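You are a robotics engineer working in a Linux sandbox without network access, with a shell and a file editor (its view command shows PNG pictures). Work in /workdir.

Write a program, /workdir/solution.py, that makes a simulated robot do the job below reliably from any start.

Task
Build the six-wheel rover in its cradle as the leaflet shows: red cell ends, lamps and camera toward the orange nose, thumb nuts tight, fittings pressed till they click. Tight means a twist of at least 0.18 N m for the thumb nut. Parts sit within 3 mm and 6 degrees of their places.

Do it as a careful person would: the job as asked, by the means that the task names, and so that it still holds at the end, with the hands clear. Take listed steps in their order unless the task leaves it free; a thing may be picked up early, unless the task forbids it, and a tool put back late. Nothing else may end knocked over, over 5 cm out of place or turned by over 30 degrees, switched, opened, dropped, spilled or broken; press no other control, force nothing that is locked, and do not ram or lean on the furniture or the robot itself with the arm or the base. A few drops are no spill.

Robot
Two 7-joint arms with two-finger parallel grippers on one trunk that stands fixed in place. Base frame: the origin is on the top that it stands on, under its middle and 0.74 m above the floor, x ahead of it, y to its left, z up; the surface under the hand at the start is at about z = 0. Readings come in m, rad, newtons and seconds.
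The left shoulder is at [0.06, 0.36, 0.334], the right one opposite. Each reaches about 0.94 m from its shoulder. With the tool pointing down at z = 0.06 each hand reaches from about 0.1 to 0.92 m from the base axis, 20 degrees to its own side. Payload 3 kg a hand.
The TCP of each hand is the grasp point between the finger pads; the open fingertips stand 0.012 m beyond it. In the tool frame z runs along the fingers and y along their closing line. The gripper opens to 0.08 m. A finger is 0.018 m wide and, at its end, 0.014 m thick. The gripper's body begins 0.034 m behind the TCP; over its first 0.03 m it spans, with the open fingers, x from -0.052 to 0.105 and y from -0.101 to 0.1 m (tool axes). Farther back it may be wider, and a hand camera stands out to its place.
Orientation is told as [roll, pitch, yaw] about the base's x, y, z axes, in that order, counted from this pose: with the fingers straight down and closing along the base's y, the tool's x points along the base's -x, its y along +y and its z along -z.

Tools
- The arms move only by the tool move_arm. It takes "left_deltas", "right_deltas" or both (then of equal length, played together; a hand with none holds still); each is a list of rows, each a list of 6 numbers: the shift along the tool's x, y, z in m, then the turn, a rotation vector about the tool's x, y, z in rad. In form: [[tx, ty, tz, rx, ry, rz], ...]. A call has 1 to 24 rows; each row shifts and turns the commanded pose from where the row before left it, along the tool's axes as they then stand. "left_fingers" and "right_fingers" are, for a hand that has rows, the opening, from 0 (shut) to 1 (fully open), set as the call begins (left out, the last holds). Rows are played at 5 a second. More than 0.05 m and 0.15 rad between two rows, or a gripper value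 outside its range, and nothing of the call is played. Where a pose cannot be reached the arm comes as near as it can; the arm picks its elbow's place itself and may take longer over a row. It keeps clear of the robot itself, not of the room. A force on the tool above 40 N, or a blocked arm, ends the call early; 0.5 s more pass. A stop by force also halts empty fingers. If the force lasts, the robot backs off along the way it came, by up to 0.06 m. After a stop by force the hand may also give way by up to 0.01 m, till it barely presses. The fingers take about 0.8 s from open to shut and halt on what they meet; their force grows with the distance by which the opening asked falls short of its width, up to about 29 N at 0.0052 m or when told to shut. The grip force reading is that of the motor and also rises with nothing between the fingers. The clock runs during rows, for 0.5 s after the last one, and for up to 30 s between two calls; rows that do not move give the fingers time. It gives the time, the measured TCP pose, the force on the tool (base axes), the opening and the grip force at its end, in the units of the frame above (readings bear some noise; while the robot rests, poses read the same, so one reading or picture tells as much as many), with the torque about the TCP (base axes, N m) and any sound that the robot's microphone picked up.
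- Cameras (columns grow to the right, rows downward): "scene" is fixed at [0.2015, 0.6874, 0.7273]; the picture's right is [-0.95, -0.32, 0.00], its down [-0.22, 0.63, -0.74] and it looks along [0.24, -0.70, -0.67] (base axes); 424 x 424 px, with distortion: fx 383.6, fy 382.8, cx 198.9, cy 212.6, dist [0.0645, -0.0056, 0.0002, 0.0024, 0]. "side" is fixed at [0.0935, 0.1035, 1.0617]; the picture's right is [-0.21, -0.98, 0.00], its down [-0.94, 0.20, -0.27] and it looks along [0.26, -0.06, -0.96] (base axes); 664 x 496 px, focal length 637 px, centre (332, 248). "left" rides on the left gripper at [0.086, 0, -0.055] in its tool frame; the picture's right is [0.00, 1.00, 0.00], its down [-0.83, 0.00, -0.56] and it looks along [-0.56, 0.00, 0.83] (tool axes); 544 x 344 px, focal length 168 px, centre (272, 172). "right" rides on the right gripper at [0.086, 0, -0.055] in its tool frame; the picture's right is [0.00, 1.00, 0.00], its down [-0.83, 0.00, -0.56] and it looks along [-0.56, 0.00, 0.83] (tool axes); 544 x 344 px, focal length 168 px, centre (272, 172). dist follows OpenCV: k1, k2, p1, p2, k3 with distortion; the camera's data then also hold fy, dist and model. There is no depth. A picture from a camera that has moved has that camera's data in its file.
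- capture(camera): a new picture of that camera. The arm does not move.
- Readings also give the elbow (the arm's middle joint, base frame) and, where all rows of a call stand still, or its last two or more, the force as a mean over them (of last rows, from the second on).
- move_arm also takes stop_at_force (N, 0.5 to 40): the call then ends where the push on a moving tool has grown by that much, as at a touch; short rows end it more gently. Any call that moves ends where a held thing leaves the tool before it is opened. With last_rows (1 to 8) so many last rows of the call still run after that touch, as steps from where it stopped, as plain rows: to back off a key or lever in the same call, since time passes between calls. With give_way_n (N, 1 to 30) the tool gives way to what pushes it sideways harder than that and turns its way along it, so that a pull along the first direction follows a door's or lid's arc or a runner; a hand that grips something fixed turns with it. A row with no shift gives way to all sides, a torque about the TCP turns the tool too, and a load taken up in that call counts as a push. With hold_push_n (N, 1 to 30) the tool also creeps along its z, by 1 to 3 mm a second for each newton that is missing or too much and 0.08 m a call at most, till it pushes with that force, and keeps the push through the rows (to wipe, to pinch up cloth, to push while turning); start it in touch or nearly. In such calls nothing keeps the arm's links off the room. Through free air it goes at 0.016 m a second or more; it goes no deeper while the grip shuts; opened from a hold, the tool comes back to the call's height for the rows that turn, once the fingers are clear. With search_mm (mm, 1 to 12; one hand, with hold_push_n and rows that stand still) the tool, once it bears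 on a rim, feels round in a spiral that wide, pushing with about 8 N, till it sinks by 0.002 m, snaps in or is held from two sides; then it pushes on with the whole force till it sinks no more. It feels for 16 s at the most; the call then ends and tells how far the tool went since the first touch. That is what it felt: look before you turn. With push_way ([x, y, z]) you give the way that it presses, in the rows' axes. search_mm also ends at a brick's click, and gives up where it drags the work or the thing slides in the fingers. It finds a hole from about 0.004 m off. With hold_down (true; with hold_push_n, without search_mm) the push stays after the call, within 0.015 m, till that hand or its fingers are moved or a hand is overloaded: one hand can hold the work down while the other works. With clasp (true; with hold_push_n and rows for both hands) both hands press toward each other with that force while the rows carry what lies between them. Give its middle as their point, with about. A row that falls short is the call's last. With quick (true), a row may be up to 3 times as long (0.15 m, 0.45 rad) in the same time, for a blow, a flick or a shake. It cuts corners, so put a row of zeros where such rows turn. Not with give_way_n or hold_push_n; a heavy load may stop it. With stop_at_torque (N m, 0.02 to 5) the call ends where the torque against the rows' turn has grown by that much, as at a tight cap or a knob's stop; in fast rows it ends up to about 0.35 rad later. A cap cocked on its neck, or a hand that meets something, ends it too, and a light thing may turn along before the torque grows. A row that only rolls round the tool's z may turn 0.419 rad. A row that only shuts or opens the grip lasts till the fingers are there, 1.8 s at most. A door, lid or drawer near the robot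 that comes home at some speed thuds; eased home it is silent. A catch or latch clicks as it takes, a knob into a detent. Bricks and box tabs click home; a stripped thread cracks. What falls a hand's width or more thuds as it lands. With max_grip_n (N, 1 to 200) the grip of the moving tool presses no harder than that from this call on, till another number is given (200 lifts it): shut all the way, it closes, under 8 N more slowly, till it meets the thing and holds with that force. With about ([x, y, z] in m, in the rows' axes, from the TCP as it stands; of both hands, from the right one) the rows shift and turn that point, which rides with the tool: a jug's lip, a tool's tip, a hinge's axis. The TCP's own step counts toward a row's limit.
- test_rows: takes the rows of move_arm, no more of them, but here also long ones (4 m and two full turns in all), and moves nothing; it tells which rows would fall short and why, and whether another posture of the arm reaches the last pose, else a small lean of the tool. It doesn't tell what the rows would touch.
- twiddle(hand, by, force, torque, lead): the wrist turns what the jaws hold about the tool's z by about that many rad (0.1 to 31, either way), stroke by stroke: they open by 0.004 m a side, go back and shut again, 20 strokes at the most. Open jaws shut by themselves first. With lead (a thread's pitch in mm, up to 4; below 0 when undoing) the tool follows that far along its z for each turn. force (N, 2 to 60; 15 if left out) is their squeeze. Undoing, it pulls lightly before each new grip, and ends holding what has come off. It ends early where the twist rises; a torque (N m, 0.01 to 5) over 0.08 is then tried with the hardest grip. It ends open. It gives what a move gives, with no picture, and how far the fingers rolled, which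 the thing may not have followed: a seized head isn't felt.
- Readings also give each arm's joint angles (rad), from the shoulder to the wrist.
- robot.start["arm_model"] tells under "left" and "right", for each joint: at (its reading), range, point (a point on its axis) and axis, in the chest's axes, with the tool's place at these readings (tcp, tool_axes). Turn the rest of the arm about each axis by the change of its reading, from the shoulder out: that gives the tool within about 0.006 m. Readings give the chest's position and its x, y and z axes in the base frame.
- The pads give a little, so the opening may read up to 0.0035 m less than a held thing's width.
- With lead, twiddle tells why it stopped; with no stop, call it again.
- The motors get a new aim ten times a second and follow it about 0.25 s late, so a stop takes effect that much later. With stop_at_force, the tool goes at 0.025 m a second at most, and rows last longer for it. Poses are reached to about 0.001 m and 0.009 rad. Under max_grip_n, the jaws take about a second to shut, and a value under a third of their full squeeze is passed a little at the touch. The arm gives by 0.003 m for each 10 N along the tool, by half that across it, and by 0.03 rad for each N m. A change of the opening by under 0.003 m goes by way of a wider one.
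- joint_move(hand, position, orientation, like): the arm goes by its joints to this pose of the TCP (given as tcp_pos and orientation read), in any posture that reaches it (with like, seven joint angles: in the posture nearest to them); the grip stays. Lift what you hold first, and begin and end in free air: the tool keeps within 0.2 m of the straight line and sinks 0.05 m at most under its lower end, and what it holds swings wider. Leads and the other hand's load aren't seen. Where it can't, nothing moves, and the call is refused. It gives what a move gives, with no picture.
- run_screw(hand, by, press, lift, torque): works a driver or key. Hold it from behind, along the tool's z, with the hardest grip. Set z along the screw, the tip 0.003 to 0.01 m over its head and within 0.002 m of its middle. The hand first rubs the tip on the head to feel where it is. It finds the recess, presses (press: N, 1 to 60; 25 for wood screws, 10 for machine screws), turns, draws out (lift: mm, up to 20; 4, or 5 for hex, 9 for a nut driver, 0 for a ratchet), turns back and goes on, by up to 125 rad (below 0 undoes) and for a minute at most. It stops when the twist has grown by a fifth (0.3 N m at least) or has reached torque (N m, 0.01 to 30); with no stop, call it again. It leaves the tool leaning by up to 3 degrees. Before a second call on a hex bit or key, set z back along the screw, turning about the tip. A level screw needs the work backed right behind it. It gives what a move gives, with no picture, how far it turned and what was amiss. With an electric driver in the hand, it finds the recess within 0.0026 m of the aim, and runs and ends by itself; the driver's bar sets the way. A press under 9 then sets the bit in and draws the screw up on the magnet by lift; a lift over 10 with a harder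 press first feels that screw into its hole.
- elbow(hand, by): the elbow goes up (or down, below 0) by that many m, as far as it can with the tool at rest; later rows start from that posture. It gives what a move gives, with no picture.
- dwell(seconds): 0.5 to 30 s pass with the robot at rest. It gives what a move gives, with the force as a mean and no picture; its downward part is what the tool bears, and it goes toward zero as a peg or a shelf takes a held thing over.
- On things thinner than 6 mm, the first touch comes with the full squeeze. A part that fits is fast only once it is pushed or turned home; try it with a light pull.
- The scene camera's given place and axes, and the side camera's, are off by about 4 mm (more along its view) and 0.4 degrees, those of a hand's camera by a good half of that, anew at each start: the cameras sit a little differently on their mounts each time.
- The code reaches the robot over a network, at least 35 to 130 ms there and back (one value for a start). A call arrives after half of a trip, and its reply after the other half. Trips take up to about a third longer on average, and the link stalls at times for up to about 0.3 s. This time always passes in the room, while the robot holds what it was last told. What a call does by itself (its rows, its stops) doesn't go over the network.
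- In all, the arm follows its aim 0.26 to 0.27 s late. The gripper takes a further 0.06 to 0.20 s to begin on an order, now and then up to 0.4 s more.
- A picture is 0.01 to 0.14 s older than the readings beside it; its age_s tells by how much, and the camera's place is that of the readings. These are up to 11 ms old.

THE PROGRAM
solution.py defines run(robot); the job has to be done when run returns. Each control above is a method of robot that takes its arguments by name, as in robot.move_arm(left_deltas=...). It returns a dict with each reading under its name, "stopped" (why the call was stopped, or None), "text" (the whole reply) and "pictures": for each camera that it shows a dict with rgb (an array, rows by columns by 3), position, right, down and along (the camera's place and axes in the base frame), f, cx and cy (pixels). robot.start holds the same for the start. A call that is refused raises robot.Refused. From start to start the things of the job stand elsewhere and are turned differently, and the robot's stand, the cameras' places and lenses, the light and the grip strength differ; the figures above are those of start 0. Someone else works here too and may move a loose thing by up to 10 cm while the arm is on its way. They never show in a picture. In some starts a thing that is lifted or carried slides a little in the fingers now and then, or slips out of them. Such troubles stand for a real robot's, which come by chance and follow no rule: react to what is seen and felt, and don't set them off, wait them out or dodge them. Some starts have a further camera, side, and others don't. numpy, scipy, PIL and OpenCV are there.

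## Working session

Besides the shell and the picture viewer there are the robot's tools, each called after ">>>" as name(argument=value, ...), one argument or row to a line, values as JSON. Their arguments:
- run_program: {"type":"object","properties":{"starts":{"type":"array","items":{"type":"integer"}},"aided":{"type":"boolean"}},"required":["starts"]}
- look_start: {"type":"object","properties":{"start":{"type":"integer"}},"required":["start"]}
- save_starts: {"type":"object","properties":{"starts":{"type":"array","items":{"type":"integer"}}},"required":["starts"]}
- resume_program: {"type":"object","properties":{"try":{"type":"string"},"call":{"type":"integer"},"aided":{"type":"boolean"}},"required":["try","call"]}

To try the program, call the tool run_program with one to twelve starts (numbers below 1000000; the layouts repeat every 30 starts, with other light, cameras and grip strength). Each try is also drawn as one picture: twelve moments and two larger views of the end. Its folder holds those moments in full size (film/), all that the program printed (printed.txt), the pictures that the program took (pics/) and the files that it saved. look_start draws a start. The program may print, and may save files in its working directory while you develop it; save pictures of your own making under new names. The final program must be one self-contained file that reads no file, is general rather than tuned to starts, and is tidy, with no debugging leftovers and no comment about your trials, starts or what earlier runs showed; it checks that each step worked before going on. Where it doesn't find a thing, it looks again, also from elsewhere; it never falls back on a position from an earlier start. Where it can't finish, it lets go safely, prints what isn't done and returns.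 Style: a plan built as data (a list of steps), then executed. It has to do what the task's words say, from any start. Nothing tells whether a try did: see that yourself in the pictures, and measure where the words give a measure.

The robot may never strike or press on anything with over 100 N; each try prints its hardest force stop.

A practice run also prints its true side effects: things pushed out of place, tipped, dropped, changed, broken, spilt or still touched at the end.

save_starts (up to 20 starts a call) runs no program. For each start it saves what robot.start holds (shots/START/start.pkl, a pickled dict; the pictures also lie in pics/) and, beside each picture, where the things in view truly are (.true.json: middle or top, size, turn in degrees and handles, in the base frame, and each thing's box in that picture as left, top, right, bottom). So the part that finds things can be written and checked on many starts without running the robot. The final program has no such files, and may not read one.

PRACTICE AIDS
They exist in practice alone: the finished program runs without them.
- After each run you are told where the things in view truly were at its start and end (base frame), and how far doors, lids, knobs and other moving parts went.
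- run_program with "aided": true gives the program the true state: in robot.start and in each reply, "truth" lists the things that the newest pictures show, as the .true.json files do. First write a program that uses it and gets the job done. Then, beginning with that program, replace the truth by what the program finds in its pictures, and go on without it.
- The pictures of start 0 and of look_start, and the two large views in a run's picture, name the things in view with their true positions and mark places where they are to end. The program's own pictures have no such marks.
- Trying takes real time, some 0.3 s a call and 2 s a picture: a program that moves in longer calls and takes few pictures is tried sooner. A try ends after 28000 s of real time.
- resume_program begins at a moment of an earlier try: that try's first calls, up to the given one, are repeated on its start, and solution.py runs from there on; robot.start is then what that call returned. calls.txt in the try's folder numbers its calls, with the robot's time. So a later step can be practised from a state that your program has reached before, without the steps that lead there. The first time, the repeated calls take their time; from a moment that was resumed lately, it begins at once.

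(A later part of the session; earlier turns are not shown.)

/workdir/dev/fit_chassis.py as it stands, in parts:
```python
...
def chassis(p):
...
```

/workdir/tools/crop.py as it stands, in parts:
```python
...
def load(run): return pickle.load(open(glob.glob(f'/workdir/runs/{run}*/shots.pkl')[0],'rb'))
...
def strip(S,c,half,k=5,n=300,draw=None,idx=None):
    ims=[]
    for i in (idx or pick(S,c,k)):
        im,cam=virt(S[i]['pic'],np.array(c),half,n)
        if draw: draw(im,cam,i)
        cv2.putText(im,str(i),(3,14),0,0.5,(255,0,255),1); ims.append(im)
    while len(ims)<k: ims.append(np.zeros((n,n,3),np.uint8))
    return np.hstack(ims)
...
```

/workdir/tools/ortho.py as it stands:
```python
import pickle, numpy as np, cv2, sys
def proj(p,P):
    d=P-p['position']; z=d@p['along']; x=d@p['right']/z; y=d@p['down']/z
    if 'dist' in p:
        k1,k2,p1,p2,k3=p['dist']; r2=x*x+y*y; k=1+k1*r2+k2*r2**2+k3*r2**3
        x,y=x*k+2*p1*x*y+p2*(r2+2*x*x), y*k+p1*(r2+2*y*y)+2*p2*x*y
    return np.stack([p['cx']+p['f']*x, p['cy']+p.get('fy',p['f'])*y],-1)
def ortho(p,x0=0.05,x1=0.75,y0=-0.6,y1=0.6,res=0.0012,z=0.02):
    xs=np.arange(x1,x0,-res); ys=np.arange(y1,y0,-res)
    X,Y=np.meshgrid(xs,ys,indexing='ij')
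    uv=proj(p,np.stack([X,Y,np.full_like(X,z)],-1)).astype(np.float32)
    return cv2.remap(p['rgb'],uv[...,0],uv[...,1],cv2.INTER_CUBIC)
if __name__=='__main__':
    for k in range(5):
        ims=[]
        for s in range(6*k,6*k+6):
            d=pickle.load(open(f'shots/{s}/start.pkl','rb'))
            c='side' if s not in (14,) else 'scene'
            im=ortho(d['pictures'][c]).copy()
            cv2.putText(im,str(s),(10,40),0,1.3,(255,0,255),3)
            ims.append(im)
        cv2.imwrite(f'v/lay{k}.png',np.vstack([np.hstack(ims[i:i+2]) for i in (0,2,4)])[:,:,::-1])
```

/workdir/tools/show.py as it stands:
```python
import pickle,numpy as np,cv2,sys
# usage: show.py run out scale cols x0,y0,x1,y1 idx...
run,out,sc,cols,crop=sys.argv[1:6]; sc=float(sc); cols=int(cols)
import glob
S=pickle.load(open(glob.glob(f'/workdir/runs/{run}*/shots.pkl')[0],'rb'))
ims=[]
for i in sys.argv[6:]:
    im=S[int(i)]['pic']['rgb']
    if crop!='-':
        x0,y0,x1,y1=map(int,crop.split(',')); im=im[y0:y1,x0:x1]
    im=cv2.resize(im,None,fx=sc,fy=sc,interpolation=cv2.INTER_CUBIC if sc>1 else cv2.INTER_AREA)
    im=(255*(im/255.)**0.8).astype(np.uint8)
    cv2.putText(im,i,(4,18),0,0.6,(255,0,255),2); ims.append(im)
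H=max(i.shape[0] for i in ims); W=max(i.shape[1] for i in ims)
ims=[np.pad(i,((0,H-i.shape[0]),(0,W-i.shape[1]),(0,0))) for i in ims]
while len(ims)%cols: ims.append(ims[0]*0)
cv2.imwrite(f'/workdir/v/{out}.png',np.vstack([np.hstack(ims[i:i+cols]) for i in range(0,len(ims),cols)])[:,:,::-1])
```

>>> run_program(
  starts=[11,20,9,22,27,14],
  aided=true,
)

```text
start 11: the program ran to its end; ended at 81 s after 63 calls; force stops 0; side effects: none; picture: runs/008_start11/film.png
truly, at the start (base frame, m): rover deck middle [0.482, 0.014, 0.036], turned -85.0 degrees; sample canister middle [0.364, -0.159, 0.027], turned -131.0 degrees; green cell middle [0.509, 0.178, 0.019], turned 23.0 degrees; green cell middle [0.588, 0.371, 0.009], turned 144.0 degrees; yellow wheel unit middle [0.313, 0.253, 0.039], turned -90.0 degrees; yellow wheel unit middle [0.258, 0.376, 0.039], turned -103.0 degrees; yellow wheel unit middle [0.233, 0.276, 0.039], turned 49.0 degrees; blue wheel unit middle [0.259, -0.296, 0.039], turned 148.0 degrees; blue wheel unit middle [0.259, -0.142, 0.039], turned -150.0 degrees; blue wheel unit middle [0.425, -0.3, 0.039], turned 107.0 degrees; headlamp bar middle [0.252, -0.004, 0.019], turned -115.0 degrees; rear bumper middle [0.418, 0.214, 0.018], turned -3.0 degrees; thumb nut middle [0.464, 0.372, 0.017], turned -13.0 degrees; thumb nut middle [0.351, 0.399, 0.017], turned -7.0 degrees; camera mast middle [0.5, -0.13, 0.055], turned -90.0 degrees; rover camera middle [0.445, -0.204, 0.021], turned -157.0 degrees
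truly, at the end (base frame, m): rover deck middle [0.482, 0.014, 0.036], turned -85.0 degrees; sample canister middle [0.364, -0.159, 0.027], turned -131.0 degrees; green cell middle [0.509, 0.178, 0.019], turned 23.0 degrees; green cell middle [0.588, 0.371, 0.009], turned 144.0 degrees; yellow wheel unit middle [0.313, 0.253, 0.039], turned -90.0 degrees; yellow wheel unit middle [0.258, 0.376, 0.039], turned -103.0 degrees; yellow wheel unit middle [0.233, 0.276, 0.039], turned 49.0 degrees; blue wheel unit middle [0.259, -0.296, 0.039], turned 148.0 degrees; blue wheel unit middle [0.259, -0.142, 0.039], turned -150.0 degrees; blue wheel unit middle [0.425, -0.3, 0.039], turned 107.0 degrees; headlamp bar middle [0.252, -0.004, 0.019], turned -115.0 degrees; rear bumper middle [0.418, 0.214, 0.018], turned -3.0 degrees; thumb nut middle [0.464, 0.372, 0.017], turned -13.0 degrees; thumb nut middle [0.351, 0.399, 0.017], turned -7.0 degrees; camera mast middle [0.5, -0.13, 0.055], turned -90.0 degrees; rover camera middle [0.445, -0.204, 0.021], turned -157.0 degrees
began 18:11:18
ended 18:12:50 81.0
real 92.04746341705322

start 20: the program ran to its end; ended at 86 s after 63 calls; force stops 0; side effects: none; picture: runs/008_start20/film.png
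truly, at the start (base frame, m): rover deck middle [0.445, 0.1, 0.036], turned -90.0 degrees; sample canister middle [0.136, 0.037, 0.012], turned 101.0 degrees; green cell middle [0.539, 0.338, 0.009], turned -8.0 degrees; green cell middle [0.121, 0.229, 0.009], turned -90.0 degrees; yellow wheel unit middle [0.263, 0.303, 0.039], turned -90.0 degrees; yellow wheel unit middle [0.188, 0.313, 0.039], turned 150.0 degrees; yellow wheel unit middle [0.17, 0.424, 0.039], turned 64.0 degrees; blue wheel unit middle [0.231, -0.09, 0.039], turned -99.0 degrees; blue wheel unit middle [0.443, -0.29, 0.027], turned -136.0 degrees; blue wheel unit middle [0.317, -0.266, 0.039], turned -2.0 degrees; headlamp bar middle [0.328, -0.187, 0.019], turned -177.0 degrees; rear bumper middle [0.159, 0.117, 0.014], turned -46.0 degrees; thumb nut middle [0.446, 0.272, 0.017], turned 1.0 degrees; thumb nut middle [0.446, 0.439, 0.017], turned 32.0 degrees; camera mast middle [0.45, -0.08, 0.055], turned -90.0 degrees; rover camera middle [0.213, -0.262, 0.021], turned 30.0 degrees
truly, at the end (base frame, m): rover deck middle [0.445, 0.1, 0.036], turned -90.0 degrees; sample canister middle [0.136, 0.037, 0.012], turned 101.0 degrees; green cell middle [0.539, 0.338, 0.009], turned -8.0 degrees; green cell middle [0.121, 0.229, 0.009], turned -90.0 degrees; yellow wheel unit middle [0.263, 0.303, 0.039], turned -90.0 degrees; yellow wheel unit middle [0.188, 0.313, 0.039], turned 150.0 degrees; yellow wheel unit middle [0.17, 0.424, 0.039], turned 64.0 degrees; blue wheel unit middle [0.231, -0.09, 0.039], turned -99.0 degrees; blue wheel unit middle [0.443, -0.29, 0.027], turned -136.0 degrees; blue wheel unit middle [0.317, -0.266, 0.039], turned -2.0 degrees; headlamp bar middle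 [0.328, -0.187, 0.019], turned -177.0 degrees; rear bumper middle [0.159, 0.117, 0.014], turned -46.0 degrees; thumb nut middle [0.446, 0.272, 0.017], turned 1.0 degrees; thumb nut middle [0.446, 0.439, 0.017], turned 32.0 degrees; camera mast middle [0.45, -0.08, 0.055], turned -90.0 degrees; rover camera middle [0.213, -0.262, 0.021], turned 30.0 degrees
began 18:11:42
ended 18:13:17 85.7
real 94.11446285247803

start 9: the program ran to its end; ended at 82 s after 63 calls; force stops 0; side effects: none; picture: runs/008_start9/film.png
truly, at the start (base frame, m): rover deck middle [0.495, 0.05, 0.036], turned -90.0 degrees; sample canister middle [0.561, -0.259, 0.017], turned 176.0 degrees; green cell middle [0.269, 0.154, 0.019], turned 34.0 degrees; green cell middle [0.198, 0.394, 0.014], turned 22.0 degrees; yellow wheel unit middle [0.314, 0.253, 0.039], turned -90.0 degrees; yellow wheel unit middle [0.222, 0.271, 0.039], turned 80.0 degrees; yellow wheel unit middle [0.314, 0.397, 0.039], turned -90.0 degrees; blue wheel unit middle [0.461, -0.25, 0.039], turned 86.0 degrees; blue wheel unit middle [0.382, -0.165, 0.039], turned 152.0 degrees; blue wheel unit middle [0.231, -0.171, 0.039], turned -122.0 degrees; headlamp bar middle [0.269, 0.048, 0.019], turned -122.0 degrees; rear bumper middle [0.583, 0.371, 0.008], turned -147.0 degrees; thumb nut middle [0.474, 0.391, 0.017], turned 24.0 degrees; thumb nut middle [0.428, 0.318, 0.017], turned -69.0 degrees; camera mast middle [0.5, -0.13, 0.055], turned -90.0 degrees; rover camera middle [0.201, -0.099, 0.012], turned 180.0 degrees
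truly, at the end (base frame, m): rover deck middle [0.495, 0.05, 0.036], turned -90.0 degrees; sample canister middle [0.561, -0.259, 0.017], turned 176.0 degrees; green cell middle [0.269, 0.154, 0.019], turned 34.0 degrees; green cell middle [0.198, 0.394, 0.014], turned 22.0 degrees; yellow wheel unit middle [0.314, 0.253, 0.039], turned -90.0 degrees; yellow wheel unit middle [0.222, 0.271, 0.039], turned 80.0 degrees; yellow wheel unit middle [0.314, 0.397, 0.039], turned -90.0 degrees; blue wheel unit middle [0.461, -0.25, 0.039], turned 86.0 degrees; blue wheel unit middle [0.382, -0.165, 0.039], turned 152.0 degrees; blue wheel unit middle [0.231, -0.171, 0.039], turned -122.0 degrees; headlamp bar middle [0.269, 0.048, 0.019], turned -122.0 degrees; rear bumper middle [0.583, 0.371, 0.008], turned -147.0 degrees; thumb nut middle [0.474, 0.391, 0.017], turned 24.0 degrees; thumb nut middle [0.428, 0.318, 0.017], turned -69.0 degrees; camera mast middle [0.5, -0.13, 0.055], turned -90.0 degrees; rover camera middle [0.201, -0.099, 0.012], turned 180.0 degrees
began 18:11:19
ended 18:12:49 81.9
real 90.3551516532898

start 22: the program ran to its end; ended at 79 s after 63 calls; force stops 0; side effects: none; picture: runs/008_start22/film.png
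truly, at the start (base frame, m): rover deck middle [0.495, -0.05, 0.036], turned -90.0 degrees; sample canister middle [0.198, -0.19, 0.012], turned 89.0 degrees; green cell middle [0.229, 0.098, 0.019], turned -76.0 degrees; green cell middle [0.404, 0.111, 0.019], turned 113.0 degrees; yellow wheel unit middle [0.254, -0.059, 0.039], turned -11.0 degrees; yellow wheel unit middle [0.544, 0.29, 0.029], turned 83.0 degrees; yellow wheel unit middle [0.24, 0.264, 0.039], turned 93.0 degrees; blue wheel unit middle [0.236, -0.35, 0.039], turned -67.0 degrees; blue wheel unit middle [0.567, -0.362, 0.024], turned -81.0 degrees; blue wheel unit middle [0.32, -0.46, 0.023], turned 71.0 degrees; headlamp bar middle [0.565, -0.447, 0.009], turned 142.0 degrees; rear bumper middle [0.377, 0.274, 0.018], turned 0.0 degrees; thumb nut middle [0.59, 0.227, 0.007], turned 176.0 degrees; thumb nut middle [0.542, 0.205, 0.017], turned 139.0 degrees; camera mast middle [0.5, -0.23, 0.055], turned -90.0 degrees; rover camera middle [0.364, -0.442, 0.018], turned 32.0 degrees
truly, at the end (base frame, m): rover deck middle [0.495, -0.049, 0.036], turned -90.0 degrees; sample canister middle [0.198, -0.19, 0.012], turned 89.0 degrees; green cell middle [0.229, 0.098, 0.019], turned -76.0 degrees; green cell middle [0.404, 0.111, 0.019], turned 113.0 degrees; yellow wheel unit middle [0.254, -0.059, 0.039], turned -11.0 degrees; yellow wheel unit middle [0.544, 0.29, 0.029], turned 83.0 degrees; yellow wheel unit middle [0.24, 0.265, 0.039], turned 93.0 degrees; blue wheel unit middle [0.236, -0.349, 0.039], turned -67.0 degrees; blue wheel unit middle [0.567, -0.362, 0.024], turned -81.0 degrees; blue wheel unit middle [0.32, -0.46, 0.023], turned 71.0 degrees; headlamp bar middle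 [0.565, -0.447, 0.009], turned 142.0 degrees; rear bumper middle [0.377, 0.275, 0.018], turned 0.0 degrees; thumb nut middle [0.59, 0.227, 0.007], turned 176.0 degrees; thumb nut middle [0.542, 0.206, 0.017], turned 139.0 degrees; camera mast middle [0.5, -0.229, 0.055], turned -90.0 degrees; rover camera middle [0.364, -0.441, 0.018], turned 32.0 degrees
began 18:11:19
ended 18:12:53 78.9
real 94.03426671028137

start 27: the program ran to its end; ended at 83 s after 63 calls; force stops 0; side effects: none; picture: runs/008_start27/film.png
truly, at the start (base frame, m): rover deck middle [0.432, -0.11, 0.036], turned 82.0 degrees; sample canister middle [0.411, -0.355, 0.027], turned 73.0 degrees; green cell middle [0.424, 0.275, 0.019], turned -9.0 degrees; green cell middle [0.413, 0.141, 0.019], turned 120.0 degrees; yellow wheel unit middle [0.208, -0.092, 0.033], turned -90.0 degrees; yellow wheel unit middle [0.467, 0.197, 0.039], turned -85.0 degrees; yellow wheel unit middle [0.321, 0.241, 0.039], turned 41.0 degrees; blue wheel unit middle [0.519, -0.398, 0.025], turned -66.0 degrees; blue wheel unit middle [0.299, -0.522, 0.023], turned -60.0 degrees; blue wheel unit middle [0.218, -0.455, 0.039], turned -87.0 degrees; headlamp bar middle [0.211, -0.299, 0.019], turned 158.0 degrees; rear bumper middle [0.184, 0.059, 0.018], turned 35.0 degrees; thumb nut middle [0.201, 0.24, 0.017], turned -82.0 degrees; thumb nut middle [0.202, 0.182, 0.017], turned 110.0 degrees; camera mast middle [0.45, -0.28, 0.055], turned -90.0 degrees; rover camera middle [0.211, -0.198, 0.021], turned -86.0 degrees
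truly, at the end (base frame, m): rover deck middle [0.432, -0.11, 0.036], turned 82.0 degrees; sample canister middle [0.411, -0.355, 0.027], turned 73.0 degrees; green cell middle [0.424, 0.275, 0.019], turned -9.0 degrees; green cell middle [0.413, 0.141, 0.019], turned 120.0 degrees; yellow wheel unit middle [0.208, -0.092, 0.033], turned -90.0 degrees; yellow wheel unit middle [0.467, 0.197, 0.039], turned -85.0 degrees; yellow wheel unit middle [0.321, 0.241, 0.039], turned 41.0 degrees; blue wheel unit middle [0.519, -0.398, 0.025], turned -66.0 degrees; blue wheel unit middle [0.299, -0.522, 0.023], turned -60.0 degrees; blue wheel unit middle [0.218, -0.455, 0.039], turned -87.0 degrees; headlamp bar middle [0.211, -0.299, 0.019], turned 158.0 degrees; rear bumper middle [0.184, 0.059, 0.018], turned 35.0 degrees; thumb nut middle [0.201, 0.24, 0.017], turned -82.0 degrees; thumb nut middle [0.202, 0.182, 0.017], turned 110.0 degrees; camera mast middle [0.45, -0.28, 0.055], turned -90.0 degrees; rover camera middle [0.211, -0.198, 0.021], turned -86.0 degrees
began 18:11:44
ended 18:13:16 83.2
real 92.52199339866638

start 14: the program ran to its end; ended at 80 s after 63 calls; force stops 0; side effects: none; picture: runs/008_start14/film.png
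truly, at the start (base frame, m): rover deck middle [0.495, 0.1, 0.036], turned -90.0 degrees; sample canister middle [0.427, -0.318, 0.017], turned 102.0 degrees; green cell middle [0.365, 0.419, 0.019], turned -52.0 degrees; green cell middle [0.38, 0.312, 0.019], turned -63.0 degrees; yellow wheel unit middle [0.273, 0.318, 0.039], turned -121.0 degrees; yellow wheel unit middle [0.243, 0.191, 0.039], turned 47.0 degrees; yellow wheel unit middle [0.282, 0.423, 0.036], turned -55.0 degrees; blue wheel unit middle [0.258, -0.102, 0.039], turned 2.0 degrees; blue wheel unit middle [0.179, 0.026, 0.026], turned -155.0 degrees; blue wheel unit middle [0.233, -0.182, 0.039], turned -36.0 degrees; headlamp bar middle [0.572, -0.27, 0.014], turned 107.0 degrees; rear bumper middle [0.416, 0.157, 0.018], turned -1.0 degrees; thumb nut middle [0.461, 0.424, 0.017], turned 58.0 degrees; thumb nut middle [0.424, 0.315, 0.017], turned 123.0 degrees; camera mast middle [0.5, -0.08, 0.055], turned -90.0 degrees; rover camera middle [0.566, -0.182, 0.011], turned 21.0 degrees
truly, at the end (base frame, m): rover deck middle [0.495, 0.1, 0.036], turned -90.0 degrees; sample canister middle [0.427, -0.318, 0.017], turned 102.0 degrees; green cell middle [0.365, 0.419, 0.019], turned -52.0 degrees; green cell middle [0.38, 0.312, 0.019], turned -63.0 degrees; yellow wheel unit middle [0.273, 0.318, 0.039], turned -121.0 degrees; yellow wheel unit middle [0.243, 0.191, 0.039], turned 47.0 degrees; yellow wheel unit middle [0.282, 0.423, 0.036], turned -55.0 degrees; blue wheel unit middle [0.258, -0.102, 0.039], turned 2.0 degrees; blue wheel unit middle [0.179, 0.026, 0.026], turned -155.0 degrees; blue wheel unit middle [0.233, -0.182, 0.039], turned -36.0 degrees; headlamp bar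 middle [0.572, -0.27, 0.014], turned 107.0 degrees; rear bumper middle [0.416, 0.157, 0.018], turned -1.0 degrees; thumb nut middle [0.461, 0.424, 0.017], turned 58.0 degrees; thumb nut middle [0.424, 0.315, 0.017], turned 123.0 degrees; camera mast middle [0.5, -0.08, 0.055], turned -90.0 degrees; rover camera middle [0.566, -0.182, 0.011], turned 21.0 degrees
began 18:11:19
ended 18:12:51 79.5
real 92.02931118011475
```

```bash
cd /workdir; cat runs/008_start20/log.txt | grep -v ^cap | cut -c1-150; python3 tools/show.py 008_start20 a 0.9 3 - 0 1 2 3 4 5 6 7 8 14 15 16
```

```text
left [0.28 0.58 0.4 ] [-0.3 -0.2  0. ] [ 0.02 -0.   -0.02  0.   -0.01 -0.    0.01] 2.3 1.8 
right [ 0.4  -0.05  0.3 ] [-0.1  0.4  0.4] [-0.34  0.    0.34 -0.   -0.01 -0.    0.01] 4.3 1.5 
right [0.33  0.07  0.135] [-0.1 -0.3 -0.1] [ 0.01 -0.   -0.01  0.    0.01  0.    0.  ] 7.3 1.4 
right [0.3   0.08  0.135] [ 0.3 -0.1  0. ] [-0.03  0.01  0.02  0.   -0.02  0.    0.02] 14.8 4.0 
right [0.32  0.14  0.135] [ 0.6 -0.3 -0.2] [-0.  0.  0.  0. -0.  0. -0.] 23.4 5.5 
right [0.3   0.12  0.135] [ 0.1  0.3 -0.4] [-0.04  0.    0.04 -0.   -0.02  0.01  0.01] 27.6 2.3 
right [ 0.29 -0.11  0.18] [-0.3 -0.1 -0.1] [ 0.02 -0.   -0.02  0.    0.   -0.   -0.  ] 30.7 1.6 
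right [ 0.33 -0.36  0.19] [-0.4  0.2  0.3] [ 0.01 -0.   -0.01 -0.    0.    0.   -0.01] 33.9 1.7 
right [ 0.47 -0.3   0.19] [-0.1  0.3 -0.5] [-0.05  0.    0.05  0.   -0.   -0.    0.  ] 37.3 1.7 
right [ 0.47 -0.1   0.18] [ 0.4 -0.1 -0.1] [-0.01  0.    0.01 -0.   -0.    0.    0.  ] 40.8 1.9 
right [ 0.4 -0.3  0.3] [ 0.8  0.7 -0.4] [ 0.01  0.   -0.01 -0.   -0.    0.    0.  ] 44.8 2.3 
right [ 0.28 -0.58  0.4 ] [0.  0.8 0.1] [ 0.03 -0.   -0.02 -0.   -0.01  0.    0.01] 47.1 2.0 
left [0.4  0.05 0.3 ] [-0.4 -1.  -0.3] [-0.07  0.    0.07 -0.   -0.    0.    0.  ] 51.5 3.0 
left [0.33  0.13  0.135] [-0.   0.4 -0.6] [-0.04  0.    0.03 -0.   -0.    0.    0.  ] 54.1 1.4 
left [0.3   0.08  0.135] [-0.4  0.2  0.1] [-0.03 -0.    0.03  0.    0.01  0.   -0.01] 57.3 2.0 
left [0.32  0.06  0.135] [ 0.2 -0.6 -0.1] [-0.14  0.    0.14 -0.    0.02  0.   -0.01] 61.5 2.7 
left [0.3   0.12  0.135] [-0.5  0.2  0. ] [-0.   -0.    0.01  0.    0.01 -0.   -0.  ] 64.8 2.2 
left [0.29 0.11 0.18] [-0.3  0.1  0. ] [-0.09  0.    0.09  0.   -0.01 -0.    0.  ] 69.0 2.6 
left [0.33 0.36 0.19] [-0.4  0.3 -0.1] [ 0.02 -0.   -0.02  0.   -0.   -0.   -0.  ] 72.3 1.7 
left [0.47 0.5  0.19] [ 0.1  0.6 -0.2] [ 0.02  0.01 -0.02 -0.    0.    0.01 -0.01] 75.0 1.2 
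left [0.47 0.3  0.18] [ 0.2  0.1 -0.3] [-0.02  0.    0.02  0.   -0.   -0.    0.  ] 78.6 1.8 
left [0.4 0.3 0.3] [0.6 0.1 0.3] [-0.01  0.    0.01 -0.    0.    0.   -0.  ] 82.3 1.9 
left [0.28 0.58 0.4 ] [-0.7 -0.1 -0.4] [ 0.02 -0.   -0.02  0.   -0.01 -0.    0.01] 84.6 2.5 
```

View /workdir/v/a.png

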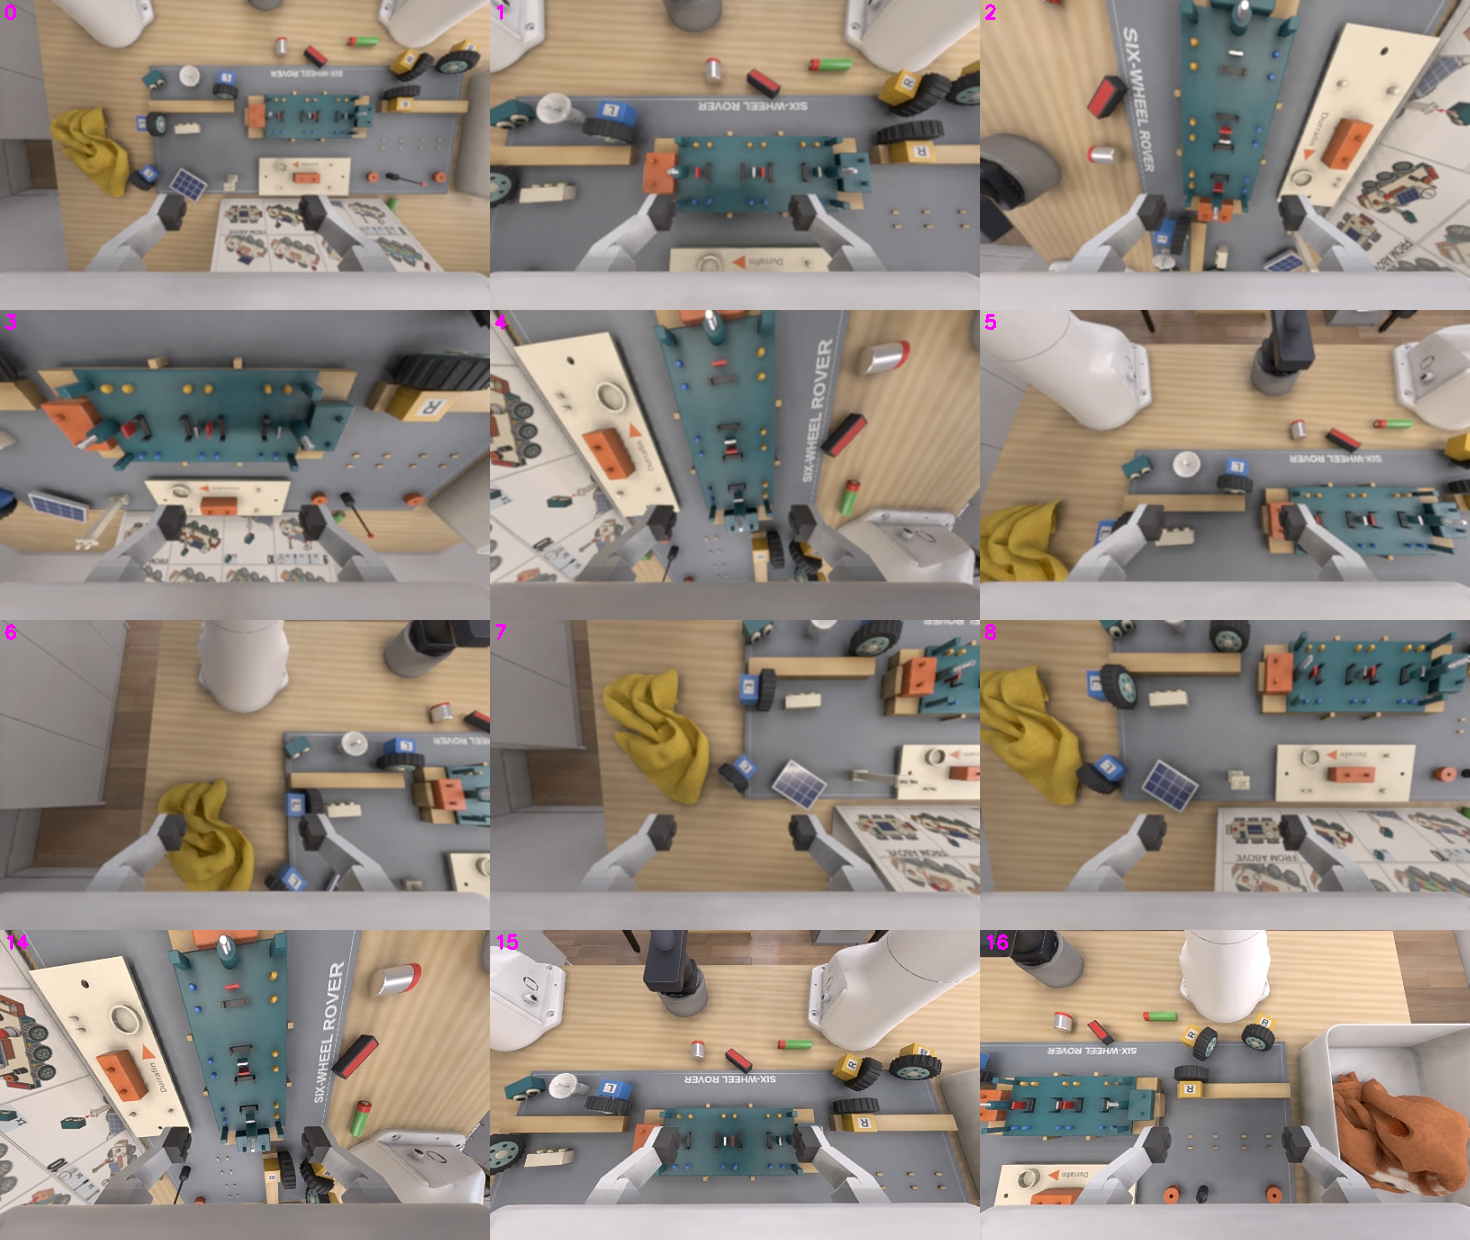

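```bash
cd /workdir; cat > /tmp/c.py <<'E'
import sys; sys.path.insert(0,'/workdir/tools')
from crop import *
S=load('007'); S20=load('008_start20'); S11=load('008_start11'); S9=load('008_start9'); S14=load('008_start14')
rows=[strip(S,(.244,-.345,.019),.035,6,240),strip(S11,(.252,-.004,.019),.035,6,240),strip(S,(.515,-.385,.025),.055,6,240),strip(S,(.415,-.415,.015),.03,6,240),strip(S,(.471,.340,.017),.02,6,240),strip(S20,(.136,.037,.012),.025,6,240,idx=[1,2,4,12,14,15])]
cv2.imwrite('/workdir/v/a.png',np.vstack(rows)[:,:,::-1])
E
python3 /tmp/c.py
```

```text
(no output)
```

View /workdir/v/a.png

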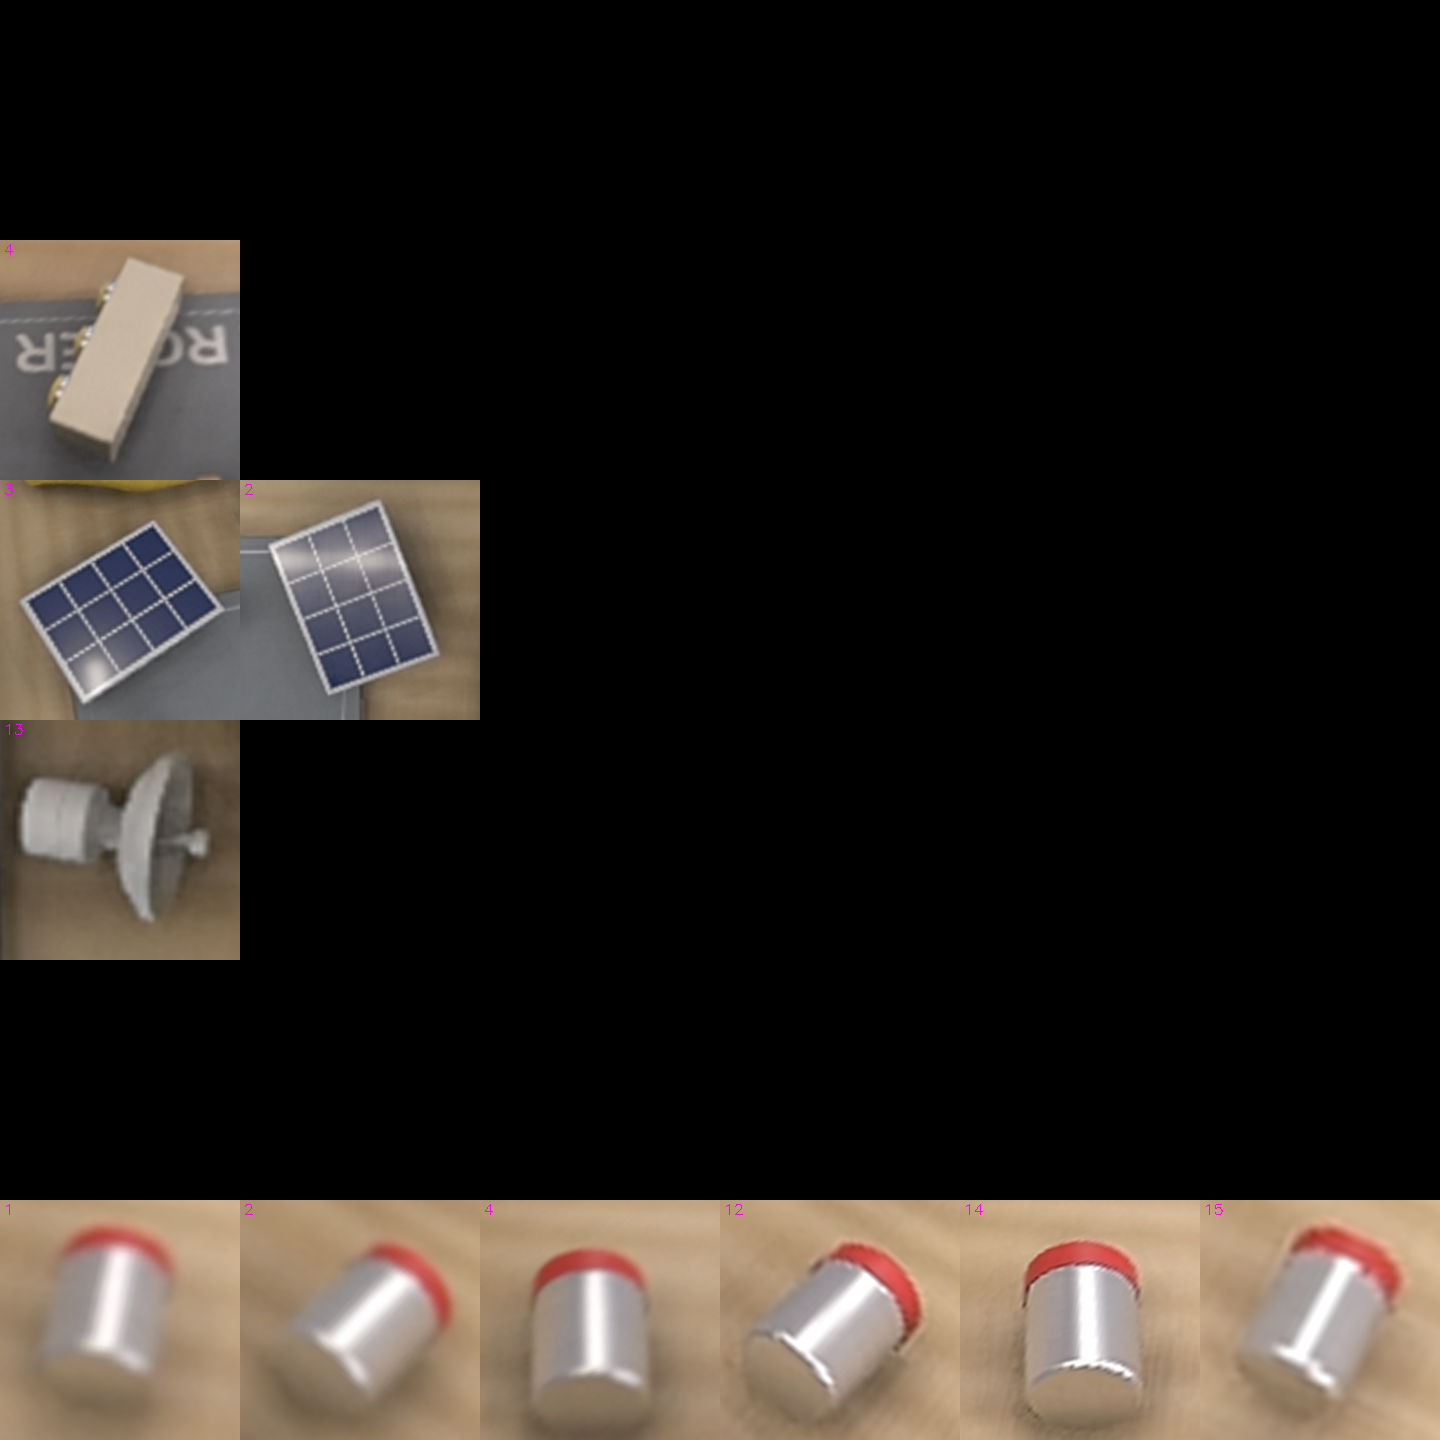

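```bash
cd /workdir; python3 - <<'E'
import pickle,sys
sys.path[:0]=['dev','src']
par,inst,corr=pickle.load(open('dev/chassis.pkl','rb'))
print(' '.join(f'{k}={v:.2f}' for k,v in par.items()))
E
cd dev; export OMP_NUM_THREADS=1 OPENBLAS_NUM_THREADS=1; python3 fit_parts.py wheel cam bumper mast whip nut cell can deck 2>&1 | grep -v '^  T'
```

```text
px=104.57 py=49.81 pb=26.00 pt=30.00 wx=69.86 wd=8.98 wy=36.17 pr=2.21 pr2=1.96 ph=38.69 ph2=38.85 cr=7.01 ch=57.42 sx=95.90 sr=3.05 sr2=2.22 sh=70.65 sh2=73.99 n0=104.47 n1=139.70 ny=24.66 nb=26.00 nt=42.19 ox=95.95 oy=37.99 ow=3.63 ot=56.59 npx=128.05 npy=14.14 k1=18.03 k2=61.99 kw=2.63 ky=12.19 ki=9.44 kb=35.01 kt=38.06 t1=5.62 t2=74.21 tw=-0.00 ty=5.97 tt=44.77 c0=-139.78 c1=139.73 c2=-47.89 c3=47.79 ct=24.78 mt=8.00 qx=35.07 qy=53.46 qw=2.77 qt=29.82
## wheel
rms 0.22 n 22860 good 0.80
bx=16.73 by=12.68 bh=23.50 R=28.33 t0=17.34 t1=34.93 az=11.09 hr=17.69 ht=2.28 lx=9.08 ly0=-6.85 ly1=7.41
## cam
rms 0.21 n 2293 good 0.86
x=11.85 y=20.81 h=21.25 r=7.19 l=15.91 ly=10.44 lz=11.85
## bumper
rms 0.18 n 4695 good 0.83
x=8.74 y=27.78 h=15.84 rx=6.04 ry=25.02 rh=15.94
## mast
rms 0.22 n 4146 good 0.81
bx=11.84 by=8.88 bh=11.00 cx=5.54 cy=5.75 ch=78.27 tx=10.89 ty=7.88 th=80.99 px=5.94 pr=2.42
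## whip
rms 0.28 n 1637 good 0.65
r=9.15 h=17.17 r2=2.10 h2=75.04(±0.2) r3=3.21 h3=76.12(±0.2)
## nut
rms 0.19 n 1990 good 0.85
r=12.02 h=11.70 r2=3.03
## cell
rms 0.20 n 1317 good 0.87
r=8.97 r2=8.71 l=31.80 m=20.06
## can
rms 0.23 n 1423 good 0.87
r=12.20 h=31.03 r2=12.10 h2=31.08
## deck
rms 0.18 n 12853 good 0.91
x=112.02 y=46.92 h=0.03 hx0=-29.36 hx1=29.63 hy0=-11.39 hy1=11.66 hh=21.42 rr=14.38 ri=12.18 rh=7.20 rx=59.87 ry=-26.99 or_=3.35 ox=95.94 s0=-13.88 s1=14.18 sy=0.24 m0=56.16 m1=68.08 my=28.09 mr=2.44 dx=-63.34(±0.2) dy=26.71 wx=-63.83 wy=-29.95
```

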